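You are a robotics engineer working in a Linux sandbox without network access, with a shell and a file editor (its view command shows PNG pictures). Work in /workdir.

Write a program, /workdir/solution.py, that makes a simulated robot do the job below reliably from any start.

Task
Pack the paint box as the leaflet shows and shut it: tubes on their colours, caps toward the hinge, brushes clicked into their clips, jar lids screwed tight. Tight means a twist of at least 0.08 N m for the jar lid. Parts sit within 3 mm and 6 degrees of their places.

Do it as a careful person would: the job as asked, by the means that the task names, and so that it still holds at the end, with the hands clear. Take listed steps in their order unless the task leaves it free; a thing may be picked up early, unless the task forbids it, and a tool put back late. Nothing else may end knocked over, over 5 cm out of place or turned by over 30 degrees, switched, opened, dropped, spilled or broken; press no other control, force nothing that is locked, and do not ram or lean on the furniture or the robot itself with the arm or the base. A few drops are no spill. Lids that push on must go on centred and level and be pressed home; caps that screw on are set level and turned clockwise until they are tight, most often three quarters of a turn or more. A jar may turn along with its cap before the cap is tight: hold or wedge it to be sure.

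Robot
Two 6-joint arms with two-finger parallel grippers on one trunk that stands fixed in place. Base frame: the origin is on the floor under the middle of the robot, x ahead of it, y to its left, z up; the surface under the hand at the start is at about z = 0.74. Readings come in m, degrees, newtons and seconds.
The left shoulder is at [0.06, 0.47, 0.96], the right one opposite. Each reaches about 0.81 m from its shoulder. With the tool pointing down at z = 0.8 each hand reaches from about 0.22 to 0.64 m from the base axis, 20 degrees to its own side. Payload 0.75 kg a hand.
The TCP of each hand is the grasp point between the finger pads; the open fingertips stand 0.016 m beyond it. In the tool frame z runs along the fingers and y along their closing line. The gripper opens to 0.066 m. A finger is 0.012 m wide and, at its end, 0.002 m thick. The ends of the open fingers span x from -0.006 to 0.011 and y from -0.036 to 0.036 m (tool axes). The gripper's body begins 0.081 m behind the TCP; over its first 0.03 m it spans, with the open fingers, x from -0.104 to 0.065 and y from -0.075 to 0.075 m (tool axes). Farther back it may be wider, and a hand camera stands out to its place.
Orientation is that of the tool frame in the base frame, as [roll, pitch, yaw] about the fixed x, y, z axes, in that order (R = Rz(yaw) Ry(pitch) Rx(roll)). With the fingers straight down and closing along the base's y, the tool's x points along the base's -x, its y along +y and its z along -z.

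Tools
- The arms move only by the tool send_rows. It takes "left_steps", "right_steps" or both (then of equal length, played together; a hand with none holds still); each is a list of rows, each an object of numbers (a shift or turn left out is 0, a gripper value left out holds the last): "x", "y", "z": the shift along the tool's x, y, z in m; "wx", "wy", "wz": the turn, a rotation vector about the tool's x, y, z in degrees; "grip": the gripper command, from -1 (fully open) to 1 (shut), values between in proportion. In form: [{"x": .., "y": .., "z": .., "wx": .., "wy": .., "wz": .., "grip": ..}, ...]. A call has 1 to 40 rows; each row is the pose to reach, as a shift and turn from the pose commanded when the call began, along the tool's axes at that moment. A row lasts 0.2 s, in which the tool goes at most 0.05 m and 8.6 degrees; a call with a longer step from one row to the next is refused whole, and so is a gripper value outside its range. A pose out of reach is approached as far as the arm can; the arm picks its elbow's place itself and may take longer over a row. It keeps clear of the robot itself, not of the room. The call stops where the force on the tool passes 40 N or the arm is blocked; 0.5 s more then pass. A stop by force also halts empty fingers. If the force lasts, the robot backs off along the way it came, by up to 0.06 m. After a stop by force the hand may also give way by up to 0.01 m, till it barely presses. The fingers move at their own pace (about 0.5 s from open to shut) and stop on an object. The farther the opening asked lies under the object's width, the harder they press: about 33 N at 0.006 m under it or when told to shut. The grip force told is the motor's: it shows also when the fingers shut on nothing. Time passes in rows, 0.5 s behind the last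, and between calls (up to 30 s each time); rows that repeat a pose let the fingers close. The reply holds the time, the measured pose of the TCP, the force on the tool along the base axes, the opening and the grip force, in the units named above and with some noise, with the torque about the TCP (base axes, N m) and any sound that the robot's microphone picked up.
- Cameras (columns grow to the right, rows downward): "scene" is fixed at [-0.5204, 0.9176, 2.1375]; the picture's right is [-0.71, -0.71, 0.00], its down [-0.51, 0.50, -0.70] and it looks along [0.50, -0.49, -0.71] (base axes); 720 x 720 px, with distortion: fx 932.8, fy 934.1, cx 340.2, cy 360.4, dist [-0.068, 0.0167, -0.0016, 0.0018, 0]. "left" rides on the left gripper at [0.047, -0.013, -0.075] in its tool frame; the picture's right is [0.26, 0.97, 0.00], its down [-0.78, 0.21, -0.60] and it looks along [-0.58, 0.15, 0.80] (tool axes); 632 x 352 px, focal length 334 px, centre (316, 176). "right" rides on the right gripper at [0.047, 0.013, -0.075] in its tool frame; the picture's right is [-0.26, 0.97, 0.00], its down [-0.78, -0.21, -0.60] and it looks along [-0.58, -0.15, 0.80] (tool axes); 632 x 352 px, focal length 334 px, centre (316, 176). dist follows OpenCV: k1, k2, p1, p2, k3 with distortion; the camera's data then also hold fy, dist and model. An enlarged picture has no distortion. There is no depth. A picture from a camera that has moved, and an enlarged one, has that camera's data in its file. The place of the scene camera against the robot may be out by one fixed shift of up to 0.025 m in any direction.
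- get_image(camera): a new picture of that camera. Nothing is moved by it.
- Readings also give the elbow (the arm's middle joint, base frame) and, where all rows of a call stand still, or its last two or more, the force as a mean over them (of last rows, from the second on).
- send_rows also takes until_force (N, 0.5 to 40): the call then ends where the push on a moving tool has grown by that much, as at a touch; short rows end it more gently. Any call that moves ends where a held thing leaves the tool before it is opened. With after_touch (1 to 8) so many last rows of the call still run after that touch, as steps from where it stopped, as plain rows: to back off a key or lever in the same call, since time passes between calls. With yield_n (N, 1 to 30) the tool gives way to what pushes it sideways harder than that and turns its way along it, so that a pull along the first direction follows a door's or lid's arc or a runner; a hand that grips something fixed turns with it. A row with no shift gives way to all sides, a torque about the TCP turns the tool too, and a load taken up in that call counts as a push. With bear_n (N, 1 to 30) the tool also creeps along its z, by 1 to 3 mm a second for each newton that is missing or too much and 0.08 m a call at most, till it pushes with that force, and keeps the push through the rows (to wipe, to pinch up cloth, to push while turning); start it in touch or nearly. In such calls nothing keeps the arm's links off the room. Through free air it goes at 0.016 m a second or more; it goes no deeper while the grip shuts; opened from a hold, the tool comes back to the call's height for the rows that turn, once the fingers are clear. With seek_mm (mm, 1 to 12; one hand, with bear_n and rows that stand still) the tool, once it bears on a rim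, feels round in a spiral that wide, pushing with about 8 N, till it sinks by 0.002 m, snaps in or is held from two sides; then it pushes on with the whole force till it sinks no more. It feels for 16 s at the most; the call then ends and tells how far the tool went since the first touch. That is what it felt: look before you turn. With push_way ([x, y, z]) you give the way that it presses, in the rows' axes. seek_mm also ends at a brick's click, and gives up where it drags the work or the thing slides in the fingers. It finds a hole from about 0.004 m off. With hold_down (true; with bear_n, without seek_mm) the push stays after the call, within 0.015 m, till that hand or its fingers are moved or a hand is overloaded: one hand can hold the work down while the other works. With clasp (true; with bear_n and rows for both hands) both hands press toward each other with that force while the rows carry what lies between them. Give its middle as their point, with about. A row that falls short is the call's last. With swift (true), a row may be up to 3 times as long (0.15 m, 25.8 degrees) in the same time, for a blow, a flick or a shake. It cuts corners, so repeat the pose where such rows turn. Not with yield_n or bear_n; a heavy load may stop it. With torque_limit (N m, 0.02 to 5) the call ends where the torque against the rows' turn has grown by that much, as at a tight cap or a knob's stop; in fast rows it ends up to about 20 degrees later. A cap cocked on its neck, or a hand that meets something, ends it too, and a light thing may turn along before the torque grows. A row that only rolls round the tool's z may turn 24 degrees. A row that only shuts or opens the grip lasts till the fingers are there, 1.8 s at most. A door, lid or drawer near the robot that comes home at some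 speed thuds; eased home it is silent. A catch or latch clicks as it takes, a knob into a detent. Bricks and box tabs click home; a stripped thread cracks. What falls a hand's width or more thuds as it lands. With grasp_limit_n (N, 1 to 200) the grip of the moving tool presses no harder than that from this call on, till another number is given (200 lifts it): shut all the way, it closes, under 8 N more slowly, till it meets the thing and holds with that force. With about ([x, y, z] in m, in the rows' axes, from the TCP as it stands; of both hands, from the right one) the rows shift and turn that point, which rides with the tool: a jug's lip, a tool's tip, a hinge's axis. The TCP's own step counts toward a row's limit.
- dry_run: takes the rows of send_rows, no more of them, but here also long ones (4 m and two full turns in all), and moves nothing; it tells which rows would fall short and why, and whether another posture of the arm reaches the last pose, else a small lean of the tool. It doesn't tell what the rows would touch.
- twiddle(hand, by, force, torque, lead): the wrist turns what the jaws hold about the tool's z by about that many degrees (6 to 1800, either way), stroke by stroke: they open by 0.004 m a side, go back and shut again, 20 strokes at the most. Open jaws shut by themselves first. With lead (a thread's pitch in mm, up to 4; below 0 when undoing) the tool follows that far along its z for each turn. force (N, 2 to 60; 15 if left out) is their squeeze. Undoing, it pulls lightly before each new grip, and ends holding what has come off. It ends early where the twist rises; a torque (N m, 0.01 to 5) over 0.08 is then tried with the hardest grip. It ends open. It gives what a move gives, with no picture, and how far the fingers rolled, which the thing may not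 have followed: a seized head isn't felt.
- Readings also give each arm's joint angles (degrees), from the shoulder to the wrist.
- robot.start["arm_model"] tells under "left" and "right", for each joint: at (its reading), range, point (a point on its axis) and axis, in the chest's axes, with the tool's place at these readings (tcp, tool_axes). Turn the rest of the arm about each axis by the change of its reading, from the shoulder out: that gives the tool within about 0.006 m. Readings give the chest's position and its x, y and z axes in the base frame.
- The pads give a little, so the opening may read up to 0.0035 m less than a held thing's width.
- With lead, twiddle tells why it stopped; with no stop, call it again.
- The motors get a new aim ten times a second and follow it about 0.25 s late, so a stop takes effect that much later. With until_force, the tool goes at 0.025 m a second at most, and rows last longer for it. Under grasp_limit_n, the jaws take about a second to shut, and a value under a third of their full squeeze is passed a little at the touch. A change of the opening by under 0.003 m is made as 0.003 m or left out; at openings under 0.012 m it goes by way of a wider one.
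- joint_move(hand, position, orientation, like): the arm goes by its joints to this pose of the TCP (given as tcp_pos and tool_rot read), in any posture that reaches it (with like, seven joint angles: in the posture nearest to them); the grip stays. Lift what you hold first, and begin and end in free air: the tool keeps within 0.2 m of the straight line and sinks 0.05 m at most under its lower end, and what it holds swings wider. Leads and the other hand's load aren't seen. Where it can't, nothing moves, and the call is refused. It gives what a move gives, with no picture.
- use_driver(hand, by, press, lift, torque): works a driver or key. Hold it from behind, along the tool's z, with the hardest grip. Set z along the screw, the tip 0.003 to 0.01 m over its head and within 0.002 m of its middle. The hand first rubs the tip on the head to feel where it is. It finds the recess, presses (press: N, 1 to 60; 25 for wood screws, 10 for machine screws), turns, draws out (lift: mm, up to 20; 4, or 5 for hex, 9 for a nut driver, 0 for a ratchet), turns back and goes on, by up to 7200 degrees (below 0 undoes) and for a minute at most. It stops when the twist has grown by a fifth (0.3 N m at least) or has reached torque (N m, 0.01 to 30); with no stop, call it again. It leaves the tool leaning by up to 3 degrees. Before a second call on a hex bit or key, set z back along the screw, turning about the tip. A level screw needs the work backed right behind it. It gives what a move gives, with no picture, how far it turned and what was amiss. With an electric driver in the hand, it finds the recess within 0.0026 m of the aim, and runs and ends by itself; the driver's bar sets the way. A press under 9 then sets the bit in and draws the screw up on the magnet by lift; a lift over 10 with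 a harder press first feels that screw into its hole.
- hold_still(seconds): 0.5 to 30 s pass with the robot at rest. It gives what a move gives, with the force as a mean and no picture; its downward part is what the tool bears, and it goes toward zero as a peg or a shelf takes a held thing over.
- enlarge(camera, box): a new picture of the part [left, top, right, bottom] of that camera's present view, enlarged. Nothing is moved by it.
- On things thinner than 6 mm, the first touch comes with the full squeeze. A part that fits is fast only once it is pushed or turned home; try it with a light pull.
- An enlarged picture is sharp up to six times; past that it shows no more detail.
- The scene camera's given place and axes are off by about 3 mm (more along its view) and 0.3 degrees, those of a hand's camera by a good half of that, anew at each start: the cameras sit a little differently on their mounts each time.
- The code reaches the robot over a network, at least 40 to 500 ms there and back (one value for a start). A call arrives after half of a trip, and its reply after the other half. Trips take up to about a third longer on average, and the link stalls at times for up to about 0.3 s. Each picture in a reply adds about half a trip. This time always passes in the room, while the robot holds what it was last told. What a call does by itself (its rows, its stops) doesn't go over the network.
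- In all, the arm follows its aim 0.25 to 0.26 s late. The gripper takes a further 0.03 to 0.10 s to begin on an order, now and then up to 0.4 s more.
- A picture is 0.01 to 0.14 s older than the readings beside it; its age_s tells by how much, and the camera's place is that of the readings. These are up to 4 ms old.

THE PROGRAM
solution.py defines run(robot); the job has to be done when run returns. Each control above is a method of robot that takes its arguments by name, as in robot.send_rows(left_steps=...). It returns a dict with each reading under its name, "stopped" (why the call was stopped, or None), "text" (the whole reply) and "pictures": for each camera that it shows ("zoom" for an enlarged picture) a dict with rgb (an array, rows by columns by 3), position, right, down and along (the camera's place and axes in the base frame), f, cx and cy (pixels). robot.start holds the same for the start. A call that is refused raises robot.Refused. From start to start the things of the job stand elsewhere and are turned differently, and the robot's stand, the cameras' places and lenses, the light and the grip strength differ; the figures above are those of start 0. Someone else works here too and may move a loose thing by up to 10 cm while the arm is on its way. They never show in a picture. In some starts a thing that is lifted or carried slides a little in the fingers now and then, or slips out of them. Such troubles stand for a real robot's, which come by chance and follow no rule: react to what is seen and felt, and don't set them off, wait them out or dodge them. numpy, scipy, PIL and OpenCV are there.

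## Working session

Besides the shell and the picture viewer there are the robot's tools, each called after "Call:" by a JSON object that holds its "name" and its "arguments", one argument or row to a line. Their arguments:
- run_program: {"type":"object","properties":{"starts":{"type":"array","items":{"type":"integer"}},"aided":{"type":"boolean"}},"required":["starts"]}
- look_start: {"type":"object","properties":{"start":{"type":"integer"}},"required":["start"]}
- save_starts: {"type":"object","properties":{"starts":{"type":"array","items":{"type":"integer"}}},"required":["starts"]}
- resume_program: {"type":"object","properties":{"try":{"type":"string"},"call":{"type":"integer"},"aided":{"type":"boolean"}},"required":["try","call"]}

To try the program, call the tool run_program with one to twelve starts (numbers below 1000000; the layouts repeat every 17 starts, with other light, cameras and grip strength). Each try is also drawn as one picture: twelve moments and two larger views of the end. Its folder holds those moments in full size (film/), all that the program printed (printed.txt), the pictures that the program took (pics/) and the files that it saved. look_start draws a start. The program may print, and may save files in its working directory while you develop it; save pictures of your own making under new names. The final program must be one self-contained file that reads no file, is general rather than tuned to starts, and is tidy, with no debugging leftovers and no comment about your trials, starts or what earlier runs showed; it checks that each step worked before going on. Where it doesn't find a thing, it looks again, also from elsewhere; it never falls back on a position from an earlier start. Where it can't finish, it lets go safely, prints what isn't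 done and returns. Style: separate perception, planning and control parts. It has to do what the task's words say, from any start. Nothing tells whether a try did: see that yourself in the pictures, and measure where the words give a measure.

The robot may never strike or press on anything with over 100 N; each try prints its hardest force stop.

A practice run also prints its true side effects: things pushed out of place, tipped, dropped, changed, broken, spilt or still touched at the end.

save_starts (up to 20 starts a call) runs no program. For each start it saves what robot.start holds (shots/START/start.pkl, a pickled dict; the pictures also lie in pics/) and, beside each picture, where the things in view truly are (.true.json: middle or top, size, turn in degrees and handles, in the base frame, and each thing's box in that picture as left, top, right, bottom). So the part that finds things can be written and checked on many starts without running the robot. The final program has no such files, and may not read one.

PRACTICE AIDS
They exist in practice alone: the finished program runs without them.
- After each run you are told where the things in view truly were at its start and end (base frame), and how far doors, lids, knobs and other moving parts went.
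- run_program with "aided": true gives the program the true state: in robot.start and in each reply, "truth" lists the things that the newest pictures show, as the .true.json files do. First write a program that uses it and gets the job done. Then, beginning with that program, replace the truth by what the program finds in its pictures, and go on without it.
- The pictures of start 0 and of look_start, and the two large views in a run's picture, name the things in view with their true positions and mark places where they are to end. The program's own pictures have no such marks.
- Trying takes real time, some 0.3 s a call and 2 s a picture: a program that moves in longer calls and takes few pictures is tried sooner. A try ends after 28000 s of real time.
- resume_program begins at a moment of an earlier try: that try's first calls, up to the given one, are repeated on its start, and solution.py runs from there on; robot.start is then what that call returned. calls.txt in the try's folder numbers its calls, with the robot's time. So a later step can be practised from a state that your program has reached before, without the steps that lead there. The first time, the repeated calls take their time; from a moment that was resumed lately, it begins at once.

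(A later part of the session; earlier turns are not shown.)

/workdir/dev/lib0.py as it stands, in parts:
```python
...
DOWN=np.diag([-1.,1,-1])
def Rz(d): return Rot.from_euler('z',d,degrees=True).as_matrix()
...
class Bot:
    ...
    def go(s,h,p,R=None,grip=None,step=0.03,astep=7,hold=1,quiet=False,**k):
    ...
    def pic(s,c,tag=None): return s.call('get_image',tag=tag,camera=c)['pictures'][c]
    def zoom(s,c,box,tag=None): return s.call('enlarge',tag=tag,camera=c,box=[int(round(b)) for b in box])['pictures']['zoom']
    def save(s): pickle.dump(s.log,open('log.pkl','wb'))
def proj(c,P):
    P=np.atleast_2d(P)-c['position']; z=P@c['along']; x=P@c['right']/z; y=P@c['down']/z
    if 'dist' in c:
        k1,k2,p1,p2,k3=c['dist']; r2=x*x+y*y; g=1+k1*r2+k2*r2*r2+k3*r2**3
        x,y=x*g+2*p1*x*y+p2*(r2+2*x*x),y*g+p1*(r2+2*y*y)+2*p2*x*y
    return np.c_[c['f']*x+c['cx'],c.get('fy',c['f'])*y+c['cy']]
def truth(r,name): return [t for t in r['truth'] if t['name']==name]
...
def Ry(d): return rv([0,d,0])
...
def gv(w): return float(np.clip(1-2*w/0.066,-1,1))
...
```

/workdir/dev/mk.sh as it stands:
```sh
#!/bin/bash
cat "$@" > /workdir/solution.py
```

```bash
cd /workdir
cat > dev/e6.py <<'EOF'
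def run(robot):
    b=Bot(robot); sc=robot.start['pictures']['scene']; T={}
    for h,s in(('left',1),('right',-1)):
        b.go(h,[.3,s*.62,.92],Rz(s*20)@Ry(15)@DOWN,quiet=True)
        for w in(.066,.046,.024,.008,.066):
            b.go(h,b.cmd[h][0],grip=gv(w),hold=4,quiet=True)
            if w<.06 or b.log[-2]['name']=='send_rows': b.pic(h,'finger')
    if abs(truth(robot.start,'paint box')[0]['centre'][0]-.413)<.001:
        b.go('left',[0.25,0.55,1.1],Rz(60)@DOWN,quiet=True); b.go('right',[0.25,-0.6,1.1],Rz(-60)@DOWN,quiet=True)
        b.pic('scene','scene')
        for t in b.last['truth']+robot.start['truth']: T[t['name'],tuple(t['centre'])]=t
        for (n,c),t in T.items():
            if n in('wax jar','tack tin','jar lid','black paint brush','red paint tube'):
                u=proj(sc,np.array(c))[0]; b.zoom('scene',[u[0]-60,u[1]-60,u[0]+60,u[1]+60],n)
        h='right'
        b.go(h,[.55,-.42,1.02],Ry(-35)@DOWN,quiet=True); b.pic(h,'leaflet')
        for bx in([0,100,316,276],[160,100,476,276],[0,176,316,352],[160,176,476,352]): b.zoom(h,bx,'leaflet')
        b.go(h,[.3,-.3,1.0],DOWN,quiet=True)
        for n,c,vs in(('black paint brush',(.382,-.257,.757),((0,20,.16,-.03),(60,25,.13,0),(-90,25,.13,0),(180,20,.14,.0))),('tack tin',(.23,-.218,.759),((58,-25,.05,0),(-32,10,.05,0),(13,0,.04,0))),('wax jar',(.55,-.387,.758),((-4,-30,.05,0),(41,-20,.05,0),(0,15,.05,0)))):
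            for yaw,tilt,d,dx in vs:
                R=Rz(yaw)@Ry(tilt)@DOWN; b.go(h,np.array(c)+[dx,0,0]-R[:,2]*d,R,quiet=True); b.pic(h,n)
            b.go(h,np.array(c)+[0,0,.15],Rz(0)@DOWN,quiet=True)
    b.save()
EOF
dev/mk.sh dev/lib0.py dev/e6.py
```

```text
(no output)
```

Call:
{"name": "run_program", "arguments": {
  "starts": [13,9,3],
  "aided": true
}}

```text
start 13: the program ran to its end; ended at 72 s after 60 calls; force stops 0; side effects: none; picture: runs/011_start13/film.png
truly, at the start (base frame, m): paint box middle [0.413, 0.006, 0.758], turned -89.0 degrees; white paint tube middle [0.367, 0.29, 0.749], turned 102.0 degrees; yellow paint tube middle [0.272, 0.49, 0.749], turned -59.0 degrees; orange paint tube middle [0.504, 0.395, 0.749], turned 123.0 degrees; red paint tube middle [0.265, 0.23, 0.749], turned -160.0 degrees; purple paint tube middle [0.398, 0.429, 0.749], turned -14.0 degrees; blue paint tube middle [0.619, 0.219, 0.749], turned 68.0 degrees; green paint tube middle [0.24, 0.051, 0.749], turned -6.0 degrees; wax jar middle [0.55, -0.387, 0.758], turned -94.0 degrees; wax jar middle [0.556, -0.242, 0.758], turned 142.0 degrees; tack tin middle [0.23, -0.218, 0.759], turned 148.0 degrees; red paint brush middle [0.38, -0.29, 0.756], turned -4.0 degrees; blue paint brush middle [0.384, -0.223, 0.756], turned -4.0 degrees; black paint brush middle [0.382, -0.257, 0.757], turned -4.0 degrees; jar lid middle [0.237, -0.3, 0.745], turned -121.0 degrees; jar lid middle [0.455, -0.535, 0.745], turned 85.0 degrees
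truly, at the end (base frame, m): paint box middle [0.413, 0.006, 0.758], turned -89.0 degrees; white paint tube middle [0.367, 0.29, 0.749], turned 102.0 degrees; yellow paint tube middle [0.272, 0.49, 0.749], turned -59.0 degrees; orange paint tube middle [0.504, 0.395, 0.749], turned 123.0 degrees; red paint tube middle [0.265, 0.23, 0.749], turned -160.0 degrees; purple paint tube middle [0.398, 0.429, 0.749], turned -14.0 degrees; blue paint tube middle [0.619, 0.219, 0.749], turned 68.0 degrees; green paint tube middle [0.24, 0.051, 0.749], turned -6.0 degrees; wax jar middle [0.55, -0.387, 0.758], turned -94.0 degrees; wax jar middle [0.556, -0.242, 0.758], turned 142.0 degrees; tack tin middle [0.23, -0.218, 0.759], turned 148.0 degrees; red paint brush middle [0.38, -0.29, 0.756], turned -4.0 degrees; blue paint brush middle [0.384, -0.223, 0.756], turned -4.0 degrees; black paint brush middle [0.382, -0.257, 0.757], turned -4.0 degrees; jar lid middle [0.237, -0.3, 0.745], turned -121.0 degrees; jar lid middle [0.455, -0.535, 0.745], turned 85.0 degrees
truly, parts that move: paint box lid turns from 0 (shut) to 105 (open) degrees: 105 at the start, 105 to 105 on the way, 105 at the end

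start 9: the program ran to its end; ended at 26 s after 20 calls; force stops 0; side effects: none; picture: runs/011_start9/film.png
truly, at the start (base frame, m): paint box middle [0.544, 0.07, 0.758], turned 87.0 degrees; white paint tube middle [0.653, 0.32, 0.749], turned 78.0 degrees; yellow paint tube middle [0.374, 0.274, 0.749], turned 82.0 degrees; orange paint tube middle [0.536, 0.319, 0.749], turned 125.0 degrees; red paint tube middle [0.55, 0.517, 0.749], turned -119.0 degrees; purple paint tube middle [0.367, 0.511, 0.749], turned 135.0 degrees; blue paint tube middle [0.372, 0.356, 0.749], turned 96.0 degrees; green paint tube middle [0.506, 0.427, 0.749], turned 96.0 degrees; wax jar middle [0.324, -0.18, 0.758], turned 148.0 degrees; wax jar middle [0.59, -0.365, 0.758], turned 107.0 degrees; tack tin middle [0.368, -0.316, 0.759], turned 117.0 degrees; red paint brush middle [0.492, -0.252, 0.756], turned -8.0 degrees; blue paint brush middle [0.502, -0.186, 0.756], turned -8.0 degrees; black paint brush middle [0.497, -0.219, 0.757], turned -8.0 degrees; jar lid middle [0.348, -0.248, 0.745], turned 91.0 degrees; jar lid middle [0.363, -0.397, 0.745], turned 45.0 degrees
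truly, at the end (base frame, m): paint box middle [0.544, 0.07, 0.758], turned 87.0 degrees; white paint tube middle [0.653, 0.32, 0.749], turned 78.0 degrees; yellow paint tube middle [0.374, 0.274, 0.749], turned 82.0 degrees; red paint tube middle [0.55, 0.517, 0.749], turned -119.0 degrees; purple paint tube middle [0.367, 0.511, 0.749], turned 135.0 degrees; blue paint tube middle [0.372, 0.356, 0.749], turned 96.0 degrees; green paint tube middle [0.506, 0.427, 0.749], turned 96.0 degrees; wax jar middle [0.59, -0.365, 0.758], turned 107.0 degrees; tack tin middle [0.368, -0.316, 0.759], turned 117.0 degrees; red paint brush middle [0.492, -0.252, 0.756], turned -8.0 degrees; blue paint brush middle [0.502, -0.186, 0.756], turned -8.0 degrees; black paint brush middle [0.497, -0.219, 0.757], turned -8.0 degrees; jar lid middle [0.363, -0.397, 0.745], turned 45.0 degrees

start 3: the program ran to its end; ended at 32 s after 20 calls; force stops 0; side effects: none; picture: runs/011_start3/film.png
truly, at the start (base frame, m): paint box middle [0.561, -0.004, 0.758], turned -173.0 degrees; white paint tube middle [0.458, 0.234, 0.749], turned 89.0 degrees; yellow paint tube middle [0.554, 0.324, 0.749], turned -40.0 degrees; orange paint tube middle [0.596, 0.493, 0.749], turned -97.0 degrees; red paint tube middle [0.314, -0.095, 0.749], turned 165.0 degrees; purple paint tube middle [0.41, 0.369, 0.749], turned 103.0 degrees; blue paint tube middle [0.308, 0.095, 0.749], turned -151.0 degrees; green paint tube middle [0.331, 0.276, 0.749], turned -134.0 degrees; wax jar middle [0.485, -0.438, 0.758], turned -57.0 degrees; wax jar middle [0.549, -0.436, 0.758], turned 127.0 degrees; tack tin middle [0.293, -0.447, 0.759], turned -173.0 degrees; red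 paint brush middle [0.422, -0.303, 0.756], turned 8.0 degrees; blue paint brush middle [0.413, -0.236, 0.756], turned 8.0 degrees; black paint brush middle [0.418, -0.269, 0.757], turned 8.0 degrees; jar lid middle [0.585, -0.326, 0.745], turned 90.0 degrees; jar lid middle [0.266, -0.325, 0.745], turned -40.0 degrees
truly, at the end (base frame, m): paint box middle [0.561, -0.004, 0.758], turned -173.0 degrees; white paint tube middle [0.458, 0.234, 0.749], turned 89.0 degrees; yellow paint tube middle [0.554, 0.324, 0.749], turned -40.0 degrees; orange paint tube middle [0.596, 0.493, 0.749], turned -97.0 degrees; purple paint tube middle [0.41, 0.369, 0.749], turned 103.0 degrees; blue paint tube middle [0.308, 0.095, 0.749], turned -151.0 degrees; green paint tube middle [0.331, 0.276, 0.749], turned -134.0 degrees; tack tin middle [0.293, -0.447, 0.759], turned -173.0 degrees; red paint brush middle [0.422, -0.303, 0.756], turned 8.0 degrees; blue paint brush middle [0.413, -0.236, 0.756], turned 8.0 degrees; black paint brush middle [0.418, -0.269, 0.757], turned 8.0 degrees; jar lid middle [0.585, -0.326, 0.745], turned 90.0 degrees
truly, parts that move: paint box lid turns from 0 (shut) to 105 (open) degrees: 105 at the start, 105 to 105 on the way, 105 at the end
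```

```bash
cd /workdir; ls runs/011_start13/pics/*.png | sed 's/.*\///' | tr '\n' ' '
```

```text
000_left.png 000_right.png 000_scene.png 004_left.png 006_left.png 008_left.png 011_left.png 016_right.png 018_right.png 021_right.png 023_right.png 028_scene.png 029_zoom.png 030_zoom.png 031_zoom.png 032_zoom.png 033_zoom.png 034_zoom.png 035_zoom.png 037_right.png 038_zoom.png 039_zoom.png 040_zoom.png 041_zoom.png 045_right.png 048_right.png 051_right.png 053_right.png 057_right.png 059_right.png 061_right.png 065_right.png 068_right.png 070_right.png 
```

```bash
cd /workdir; ls; ls dev runs; cat dev/lib0.py
```

```text
dev
pics
runs
shots
solution.py
start0
tmp
dev:
e1.py
e2.py
e3.py
e4.py
e5.py
e6.py
fitbox.py
lib0.py
mk.sh
mont.py
util.py

runs:
002_start1
003_start13
004_start1
004_start13
004_start4
004_start8
005_start12
006_start1
007_start13
008_start13
009_start13
010_start12
011_start13
011_start3
011_start9
import numpy as np, cv2, pickle, math, time, os, sys
from scipy.spatial.transform import Rotation as Rot
np.set_printoptions(precision=4, suppress=True, linewidth=160)
DOWN=np.diag([-1.,1,-1])
def Rz(d): return Rot.from_euler('z',d,degrees=True).as_matrix()
def rv(v): return Rot.from_rotvec(v,degrees=True).as_matrix()
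def torv(R): return Rot.from_matrix(R).as_rotvec(degrees=True)
def rpy(v): return Rot.from_euler('xyz',v,degrees=True).as_matrix()
def torpy(R): return Rot.from_matrix(R).as_euler('xyz',degrees=True)
class Bot:
    def __init__(s,robot):
        s.r=robot; s.last=robot.start; s.log=[]; s.n=0
        s.cmd={h:[np.array(robot.start[h+'_tcp_pos']),rpy(robot.start[h+'_tool_rot'])] for h in('left','right')}
        for h in s.cmd:
            if abs(torv(s.cmd[h][1]@DOWN.T)).max()<1.5: s.cmd[h][1]=DOWN.copy()
    def call(s,name,tag=None,**k):
        r=getattr(s.r,name)(**k); s.n+=1
        if 'left_tcp_pos' in r: s.last=r
        e={kk:v for kk,v in r.items() if kk!='pictures'}
        e['pics']={c:{kk:v for kk,v in p.items() if kk!='rgb'} for c,p in r.get('pictures',{}).items()}
        s.log.append(dict(n=s.n,name=name,args=k,reply=e,tag=tag,state={kk:v for kk,v in s.last.items() if kk not in('pictures','truth')},cmd={h:[a.copy() for a in c] for h,c in s.cmd.items()}))
        return r
    def pose(s,h): return np.array(s.last[h+'_tcp_pos']),rpy(s.last[h+'_tool_rot'])
    def go(s,h,p,R=None,grip=None,step=0.03,astep=7,hold=1,quiet=False,**k):
        p0,R0=s.cmd[h]; p=np.array(p,float); R=R0 if R is None else R
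        d=R0.T@(p-p0); w=torv(R0.T@R)
        n=max(1,math.ceil(np.linalg.norm(d)/step),math.ceil(np.linalg.norm(w)/astep))
        if n+hold>40:
            s.go(h,(p+p0)/2,R0@rv(w/2),grip,step,astep,0,True,**k); return s.go(h,p,R,grip,step,astep,hold,quiet,**k)
        rows=[]
        for i in list(range(1,n+1))+[n]*hold:
            row=dict(zip(('x','y','z','wx','wy','wz'),map(float,np.r_[d,w]*i/n)))
            if grip is not None: row['grip']=grip
            rows.append(row)
        s.cmd[h]=[p,R]
        r=s.call('send_rows',**{h+'_steps':rows},**k)
        pm,Rm=s.pose(h)
        if not quiet: print(s.n,h,'cmd',p,'err mm',((pm-p)*1000).round(1),'rot',torv(Rm@R.T).round(1),'F',r[h+'_contact_force'],'T',r[h+'_wrist_torque'],'w',r[h+'_grip_width'],r[h+'_finger_force'],r['stopped'],s.extra(r))
        return r
    def extra(s,r):
        return [l for l in r['text'].split('\n') if not l.startswith(('left_','right_','chest','time','left joints','right joints'))]
    def jm(s,h,p,R,**k):
        s.cmd[h]=[np.array(p,float),R]
        r=s.call('joint_move',hand=h,position=list(map(float,p)),orientation=list(map(float,torpy(R))),**k)
        pm,Rm=s.pose(h); print(s.n,h,'jm',np.array(p),'err mm',((pm-p)*1000).round(1),'rot',torv(Rm@R.T).round(1),r[h+'_joint angles'],r['stopped'],s.extra(r))
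        return r
    def pic(s,c,tag=None): return s.call('get_image',tag=tag,camera=c)['pictures'][c]
    def zoom(s,c,box,tag=None): return s.call('enlarge',tag=tag,camera=c,box=[int(round(b)) for b in box])['pictures']['zoom']
    def save(s): pickle.dump(s.log,open('log.pkl','wb'))
def proj(c,P):
    P=np.atleast_2d(P)-c['position']; z=P@c['along']; x=P@c['right']/z; y=P@c['down']/z
    if 'dist' in c:
        k1,k2,p1,p2,k3=c['dist']; r2=x*x+y*y; g=1+k1*r2+k2*r2*r2+k3*r2**3
        x,y=x*g+2*p1*x*y+p2*(r2+2*x*x),y*g+p1*(r2+2*y*y)+2*p2*x*y
    return np.c_[c['f']*x+c['cx'],c.get('fy',c['f'])*y+c['cy']]
def truth(r,name): return [t for t in r['truth'] if t['name']==name]
# own joints: q=[azimuth, shoulder, elbow, roll, pitch, spin] deg ; readings: left q1,q4,q6 negated
SH={'left':np.array([.06,.47,.96]),'right':np.array([.06,-.47,.96])}
def Ry(d): return rv([0,d,0])
def Rx(d): return rv([d,0,0])
def fk(h,q):
    A=Rz(q[0])@Ry(q[1]); e=SH[h]+A@[.06,0,.3]; B=A@Ry(q[2]); w=e+B@[0,0,.3]; R=B@Rz(q[3])@Ry(q[4])@Rz(q[5])
    return w+R[:,2]*.2,R
def ik(h,p,R):
    w=p-R[:,2]*.2-SH[h]; az=math.atan2(w[1],w[0]); r=math.hypot(w[0],w[1]); d=np.linalg.norm(w); a=math.hypot(.06,.3); o=math.atan2(.06,.3)
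    bend=math.acos(np.clip((d*d-a*a-.09)/(.6*a),-1,1)); up=math.atan2(r,w[2])-math.atan2(.3*math.sin(bend),a+.3*math.cos(bend))
    q=np.degrees([az,up-o,bend+o]); M=(Rz(q[0])@Ry(q[1]+q[2])).T@R
    return np.r_[q,np.degrees([math.atan2(M[1,2],M[0,2]),math.acos(M[2,2]),math.atan2(M[2,1],-M[2,0])])]
def qread(h,st):
    q=np.array(st[h+'_joint angles'])[[0,1,3,4,5,6]]
    return q*([-1,1,1,-1,1,-1] if h=='left' else 1)
def fine(b,h,p,R,n=3,tol=0.0012,**k):
    p=np.array(p,float); b.go(h,p,R,quiet=True,**k)
    for i in range(n):
        pm,Rm=b.pose(h)
        if np.linalg.norm(pm-p)<tol: break
        b.go(h,b.cmd[h][0]+p-pm,R@Rm.T@b.cmd[h][1],quiet=True,**k)
    pm,Rm=b.pose(h); print(b.n,'fine',h,((pm-p)*1e3).round(1),torv(Rm@R.T).round(1),b.last['stopped'],b.extra(b.last))
def gv(w): return float(np.clip(1-2*w/0.066,-1,1))
def bpose(r):
    t=truth(r,'paint box')[0]; R=Rz(t['yaw']); return np.r_[t['centre'][:2],.74]+R@[0,.0107,0],R,t['yaw']
def tell(b,*names):
    r=b.call('get_image',camera='scene')
    print('   truth',[{k:v for k,v in t.items() if k in('name','centre','yaw','tilt','now')} for t in r['truth'] if any(n in t['name'] for n in names)])
    return r
```

```bash
cd /workdir; cat dev/util.py; cat dev/fitbox.py; cat dev/mont.py; cat dev/mk.sh; cat dev/e6.py
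```

```text
import sys,json,glob; sys.path.insert(0,'/workdir/dev')
from lib0 import *
from mont import mont
from scipy.optimize import least_squares
def load(path):
    c=json.load(open(path[:-4]+'.json'))
    for k in ('position','right','down','along','dist'):
        if k in c: c[k]=np.array(c[k],float)
    c['rgb']=cv2.imread(path)[...,::-1].copy(); return c
def tobox(c,xy,yaw,z=0.74):
    R=Rz(yaw); d=dict(c); d['position']=R.T@(c['position']-np.r_[xy,z])
    for k in('right','down','along'): d[k]=R.T@c[k]
    return d
def moved(c,t,w=(0,0,0)):
    d=dict(c); d['position']=c['position']+t; R=rv(np.array(w,float))
    for k in('right','down','along'): d[k]=R@c[k]
    return d
def rectify(c,z,x0,x1,y0,y1,res):
    xs=np.arange(x0,x1,res); ys=np.arange(y1,y0,-res); X,Y=np.meshgrid(xs,ys)
    uv=proj(c,np.c_[X.ravel(),Y.ravel(),np.full(X.size,z)]).astype('f4').reshape(*X.shape,2)
    return cv2.remap(c['rgb'],uv,None,cv2.INTER_LINEAR)
def back(c,uv,z):
    uv=np.atleast_2d(uv).astype(float); d=np.outer((uv[:,0]-c['cx'])/c['f'],c['right'])+np.outer((uv[:,1]-c['cy'])/c['f'],c['down'])+c['along']
    return c['position']+d*((z-c['position'][2])/d[:,2])[:,None]
exec(open('/workdir/dev/util.py').read())
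from scipy import ndimage as ndi
PAR=dict(W=148,D=111,H=36,t=7,zf=5,x0=-126,pitch=33,pw=10,py0=-85,py1=-19,dt=1.5,dh=14,dx=-109.5,by0=0,by1=6,bh=20,bx1=89,mw=10.5,sx0=-54,sx1=-2,sy=26.5,sp=27.3,sw=5,
  kx=118,ky0=-66,ky1=-11.5,ko=20.5,ki=18,kh=15,ty=59,to=28.5,ti=26,th=15,tx=118)
TC=[(200,200,205),(230,195,30),(225,125,45),(185,45,40),(105,55,150),(50,75,170),(35,115,65)]
SC=[(175,50,40),(55,85,180),(45,38,32)]
TOP=np.array((215,175,125.));FLOOR=np.array((175,138,95.))
def build(p):
    g=type('g',(),p); S=[];P=[]
    S+=[(-g.W,g.W,-g.D,g.D,0,g.zf)]
    E=[]
    def rect(x0,x1,y0,y1,z,col,sides='lrfb',inward=1):
        for s,a,b,n in(('l',(x0,y0),(x0,y1),(1,0)),('r',(x1,y0),(x1,y1),(-1,0)),('f',(x0,y0),(x1,y0),(0,1)),('b',(x0,y1),(x1,y1),(0,-1))):
            if s in sides: E.append((np.r_[a,z],np.r_[b,z],np.r_[n,0]*inward,np.array(col,float)))
    w=(1,.7,.3)
    S+=[(-g.W,-g.W+g.t,-g.D,g.D,0,g.H),(g.W-g.t,g.W,-g.D,g.D,0,g.H),(-g.W,g.W,-g.D,-g.D+g.t,0,g.H),(-g.W,g.W,g.D-g.t,g.D,0,g.H)]
    rect(-g.W,g.W,-g.D,g.D,g.H,w,'lrf'); rect(-g.W+g.t,g.W-g.t,-g.D+g.t,g.D-g.t,g.H,w,inward=-1)
    for k in range(7):
        x=g.x0+g.pitch*k; rect(x-g.pw,x+g.pw,g.py0,g.py1,g.zf,TC[k]-FLOOR)
        rect(x-g.mw,x+g.mw,g.by0,g.by1,g.bh,TC[k]-TOP,'lr'); rect(x-g.mw,x+g.mw,g.by0,g.by1,g.bh,TC[k]-FLOOR*.9,'fb')
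        x=g.dx+g.pitch*k; S.append((x-g.dt,x+g.dt,-g.D,g.by0,0,g.dh)); rect(x-g.dt,x+g.dt,-g.D+g.t,g.by0,g.dh,w,'lr')
    S.append((-g.W,g.bx1,g.by0,g.by1,0,g.bh))
    for k in range(3):
        y=g.sy+g.sp*k; rect(g.sx0,g.sx1,y-g.sw,y+g.sw,g.zf,SC[k]-FLOOR)
        for x in(-69,11): S.append((x-5,x+5,y-9,y+9,0,30))
    for x,y,yo,yi,h in((g.kx,g.ky0,g.ko,g.ki,g.kh),(g.kx,g.ky1,g.ko,g.ki,g.kh),(g.tx,g.ty,g.to,g.ti,g.th)):
        rect(x-g.ko,x+g.ko,y-yo,y+yo,h,w); rect(x-g.ki,x+g.ki,y-yi,y+yi,h,w,inward=-1)
        S+=[(x-g.ko,x-g.ki,y-yo,y+yo,0,h),(x+g.ki,x+g.ko,y-yo,y+yo,0,h),(x-g.ko,x+g.ko,y-yo,y-yi,0,h),(x-g.ko,x+g.ko,y+yi,y+yo,0,h)]
    return np.array(S)/1000,E
S0,E0=build(PAR); NS=[max(2,int(np.linalg.norm(e[1]-e[0])/4)) for e in E0]
IDX=np.repeat(np.arange(len(NS)),NS); FR=np.concatenate([(np.arange(n)+1)/(n+1) for n in NS])[:,None]
def samples(p):
    S,E=build(p); a,b,n,c=(np.array([e[i] for e in E])[IDX] for i in range(4))
    return S,(a+(b-a)*FR)/1000,(b-a)/np.linalg.norm(b-a,axis=1)[:,None],n,c/np.linalg.norm(c,axis=1)[:,None]
def visible(c,P,S):
    P=P+[0,0,3e-4]; d=c['position']-P; d[np.abs(d)<1e-9]=1e-9
    t0=(S[None,:,0::2]-P[:,None])/d[:,None]; t1=(S[None,:,1::2]-P[:,None])/d[:,None]
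    lo=np.minimum(t0,t1).max(2); hi=np.maximum(t0,t1).min(2)
    return ~((hi>np.maximum(lo,0))&(lo<1)).any(1)
def setup(c,p):
    S,P,T,N,C=samples(p); uv=proj(c,P); h,w=c['rgb'].shape[:2]
    ok=((P-c['position'])@c['along']>0.03)&(uv[:,0]>3)&(uv[:,0]<w-4)&(uv[:,1]>3)&(uv[:,1]<h-4)
    i=np.where(ok)[0]; i=i[visible(c,P[i]+N[i]*2e-4,S)&visible(c,P[i]-N[i]*1e-3,S)]
    t=proj(c,P[i]+T[i]*1e-3)-uv[i]; t/=np.linalg.norm(t,axis=1)[:,None]; n=np.c_[-t[:,1],t[:,0]]
    n*=np.sign(((proj(c,P[i]+N[i]*1e-3)-uv[i])*n).sum(1))[:,None]
    return i,P[i],uv[i],t,n,C[i]
def prof(img,uv,t,n,C,rad,step=.5):
    s=np.arange(-rad,rad+.01,step); acc=0
    for k in(-1.5,0,1.5):
        q=(uv[:,None]+n[:,None]*s[None,:,None]+k*t[:,None]).astype('f4'); acc=acc+cv2.remap(img,q,None,cv2.INTER_LINEAR,borderMode=cv2.BORDER_REPLICATE)
    v=(acc*C[:,None]).sum(2)/3
    return s,ndi.gaussian_filter1d(v,.8/step,axis=1,order=1,mode='nearest')/step,acc/3
def measure(c,p,rad):
    i,P,uv,t,n,C=setup(c,p); s,g,raw=prof(c['rgb'].astype('f4'),uv,t,n,C,rad+1)
    k=np.argmax(g*np.exp(-.5*(s/rad)**2),1).clip(2,len(s)-3); r=np.arange(len(k))
    for _ in range(2): k=(k+np.where(g[r,k+1]>g[r,k],1,0)-np.where(g[r,k-1]>g[r,k],1,0)).clip(1,len(s)-2)
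    a,b,d=g[r,k-1],g[r,k],g[r,k+1]; off=s[k]+.25*(a-d)/np.minimum(a-2*b+d,-1e-6)
    dark=(raw.max(2)<60)&(raw[...,0]-raw[...,2]<10)
    ok=(b>4)&(b>=a)&(b>=d)&~dark.any(1)
    return i[ok],(uv+n*off[:,None])[ok],n[ok]
def pert(c,x): return moved(c,x[:3]*1e-3,x[3:6]*.1)
def coarse(c,p,rad=45):
    img=cv2.GaussianBlur(c['rgb'].astype('f4'),(0,0),2.5); gx=cv2.Sobel(img,-1,1,0)/8; gy=cv2.Sobel(img,-1,0,1)/8
    best=None; h,w=img.shape[:2]
    for roll in(-4,-2,0,2,4):
        c1=moved(c,0,c['along']*roll); i,P,uv,t,n,C=setup(c1,p); k=np.abs(C-C[0]).sum(1)>.05; uv,n,C=uv[k],n[k],C[k]
        sh=np.array([(a,b) for a in range(-rad,rad+1,3) for b in range(-rad,rad+1,3)])
        q=np.round(uv[None]+sh[:,None]).astype(int); x=q[...,0].clip(0,w-1); y=q[...,1].clip(0,h-1)
        sc=np.tanh(((gx[y,x]*C).sum(2)*n[:,0]+(gy[y,x]*C).sum(2)*n[:,1])/8).sum(1); j=sc.argmax()
        if best is None or sc[j]>best[0]: best=(sc[j],c1,sh[j])
    _,c1,s=best
    return moved(c1,0,np.degrees(-s[0]/c['f']*c1['down']+s[1]/c['f']*c1['right']))
def refine(c,p,rads=(14,10,7,5,3,3)):
    PP=samples(p)[1]
    for rad in rads:
        i,q,n=measure(c,p,rad)
        r=least_squares(lambda x:np.r_[((proj(pert(c,x),PP[i])-q)*n).sum(1),x*.03],np.zeros(6),loss='cauchy',f_scale=rad/4); c=pert(c,r.x)
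    return c,len(i),np.median(np.abs(r.fun))
def overlay(c,p):
    im=c['rgb'][...,::-1].copy()
    for u in setup(c,p)[2]: cv2.circle(im,tuple(np.round(u*16).astype(int)),8,(0,255,0),-1,cv2.LINE_AA,4)
    return im
def bodycam(c,xy,yaw): return tobox(c,np.array(xy)+(Rz(yaw)@[0,.0107,0])[:2],yaw)
if __name__=='__main__':
    cams={};orig={}
    for f in sorted(glob.glob('runs/005_start12/pics/*_left.png')+glob.glob('runs/005_start12/pics/*_right.png')):
        if '000_' in f: continue
        orig[f]=c=bodycam(load(f),[.365,.074],-88); cams[f],n,e=refine(coarse(c,PAR),PAR); print(f[-13:],n,round(e,2),end='; ')
    for f in sorted(glob.glob('runs/004_start1/pics/00[5678]_zoom.png')):
        c=moved(bodycam(load(f),[.458,-.034],-91),np.array([0.0001,-0.0187,-0.0015]),[-0.1254,0.0903,0.1204]); cams[f],n,e=refine(c,PAR,(8,5,4)); print(f[-13:],n,round(e,2))
    keys=[k for k in PAR if k not in('W','H','bx1')]; p=dict(PAR); names=list(cams)
    for it in range(6):
        ms=[measure(cams[f],p,4 if it<3 else 2.5) for f in names]; PP=samples(p)[1]
        dP=[(samples({**p,k:p[k]+.01})[1]-PP)/.01 for k in keys]; nk=len(keys); N=nk+6*len(names); A=np.eye(N)*.05;B=np.zeros(N); allr=[]
        for j,(f,(i,q,n)) in enumerate(zip(names,ms)):
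            c=cams[f]; F=lambda cc,P:((proj(cc,P)-q)*n).sum(1); r=F(c,PP[i]); J=np.zeros((len(i),N))
            for k in range(nk): J[:,k]=(F(c,PP[i]+dP[k][i]*.01)-r)/.01
            for k in range(6): J[:,nk+6*j+k]=(F(pert(c,np.eye(6)[k]*.01),PP[i])-r)/.01
            w=1/(1+(r/(1 if it<3 else .5))**2); A+=J.T@(J*w[:,None]); B-=J.T@(w*r); allr+=list(abs(r))
        x=np.linalg.solve(A,B)
        for k in range(nk): p[keys[k]]+=x[k]
        for j,f in enumerate(names): cams[f]=pert(cams[f],x[nk+6*j:nk+6*j+6])
        print(it,np.median(allr))
        if it in(1,3):
            for f in names: cams[f]=refine(cams[f],p,(5,3))[0]
    print({k:round(float(v),2) for k,v in p.items()})
    pickle.dump((p,{f:{k:v for k,v in c.items() if k!='rgb'} for f,c in cams.items()}),open('tmp/boxfit.pkl','wb'))
    mont([overlay(cams[f],p) for f in [names[i] for i in (2,6,17,20,21,25)]],2,'tmp/a.png')
import sys,cv2,numpy as np
def mont(ims,cols,out,w=None,names=None):
    ims=[cv2.imread(i) if isinstance(i,str) else i for i in ims]
    if w: ims=[cv2.resize(i,(w,int(i.shape[0]*w/i.shape[1])),interpolation=cv2.INTER_AREA) for i in ims]
    H=max(i.shape[0] for i in ims);W=max(i.shape[1] for i in ims)
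    rows=-(-len(ims)//cols); m=np.zeros((rows*H,cols*W,3),np.uint8)
    for k,i in enumerate(ims):
        y,x=k//cols*H,k%cols*W; m[y:y+i.shape[0],x:x+i.shape[1]]=i
        if names: cv2.putText(m,names[k],(x+3,y+14),0,0.45,(0,255,255),1)
    cv2.imwrite(out,m)
if __name__=='__main__':
    cols=int(sys.argv[1]); w=int(sys.argv[2])
    mont(sys.argv[3:],cols,'/workdir/tmp/a.png',w,[a.split('/')[-1][:-4] for a in sys.argv[3:]])
#!/bin/bash
cat "$@" > /workdir/solution.py
def run(robot):
    b=Bot(robot); sc=robot.start['pictures']['scene']; T={}
    for h,s in(('left',1),('right',-1)):
        b.go(h,[.3,s*.62,.92],Rz(s*20)@Ry(15)@DOWN,quiet=True)
        for w in(.066,.046,.024,.008,.066):
            b.go(h,b.cmd[h][0],grip=gv(w),hold=4,quiet=True)
            if w<.06 or b.log[-2]['name']=='send_rows': b.pic(h,'finger')
    if abs(truth(robot.start,'paint box')[0]['centre'][0]-.413)<.001:
        b.go('left',[0.25,0.55,1.1],Rz(60)@DOWN,quiet=True); b.go('right',[0.25,-0.6,1.1],Rz(-60)@DOWN,quiet=True)
        b.pic('scene','scene')
        for t in b.last['truth']+robot.start['truth']: T[t['name'],tuple(t['centre'])]=t
        for (n,c),t in T.items():
            if n in('wax jar','tack tin','jar lid','black paint brush','red paint tube'):
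                u=proj(sc,np.array(c))[0]; b.zoom('scene',[u[0]-60,u[1]-60,u[0]+60,u[1]+60],n)
        h='right'
        b.go(h,[.55,-.42,1.02],Ry(-35)@DOWN,quiet=True); b.pic(h,'leaflet')
        for bx in([0,100,316,276],[160,100,476,276],[0,176,316,352],[160,176,476,352]): b.zoom(h,bx,'leaflet')
        b.go(h,[.3,-.3,1.0],DOWN,quiet=True)
        for n,c,vs in(('black paint brush',(.382,-.257,.757),((0,20,.16,-.03),(60,25,.13,0),(-90,25,.13,0),(180,20,.14,.0))),('tack tin',(.23,-.218,.759),((58,-25,.05,0),(-32,10,.05,0),(13,0,.04,0))),('wax jar',(.55,-.387,.758),((-4,-30,.05,0),(41,-20,.05,0),(0,15,.05,0)))):
            for yaw,tilt,d,dx in vs:
                R=Rz(yaw)@Ry(tilt)@DOWN; b.go(h,np.array(c)+[dx,0,0]-R[:,2]*d,R,quiet=True); b.pic(h,n)
            b.go(h,np.array(c)+[0,0,.15],Rz(0)@DOWN,quiet=True)
    b.save()
```

```bash
cd /workdir; ls runs/011_start13/pics; python3 dev/mont.py 2 760 runs/011_start13/pics/037_right.png runs/011_start13/pics/03[89]_zoom.png runs/011_start13/pics/04[01]_zoom.png
```

```text
000_left.json
000_left.png
000_right.json
000_right.png
000_scene.json
000_scene.png
004_left.json
004_left.png
006_left.json
006_left.png
008_left.json
008_left.png
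011_left.json
011_left.png
016_right.json
016_right.png
018_right.json
018_right.png
021_right.json
021_right.png
023_right.json
023_right.png
028_scene.json
028_scene.png
029_zoom.json
029_zoom.png
030_zoom.json
030_zoom.png
031_zoom.json
031_zoom.png
032_zoom.json
032_zoom.png
033_zoom.json
033_zoom.png
034_zoom.json
034_zoom.png
035_zoom.json
035_zoom.png
037_right.json
037_right.png
038_zoom.json
038_zoom.png
039_zoom.json
039_zoom.png
040_zoom.json
040_zoom.png
041_zoom.json
041_zoom.png
045_right.json
045_right.png
048_right.json
048_right.png
051_right.json
051_right.png
053_right.json
053_right.png
057_right.json
057_right.png
059_right.json
059_right.png
061_right.json
061_right.png
065_right.json
065_right.png
068_right.json
068_right.png
070_right.json
070_right.png
```

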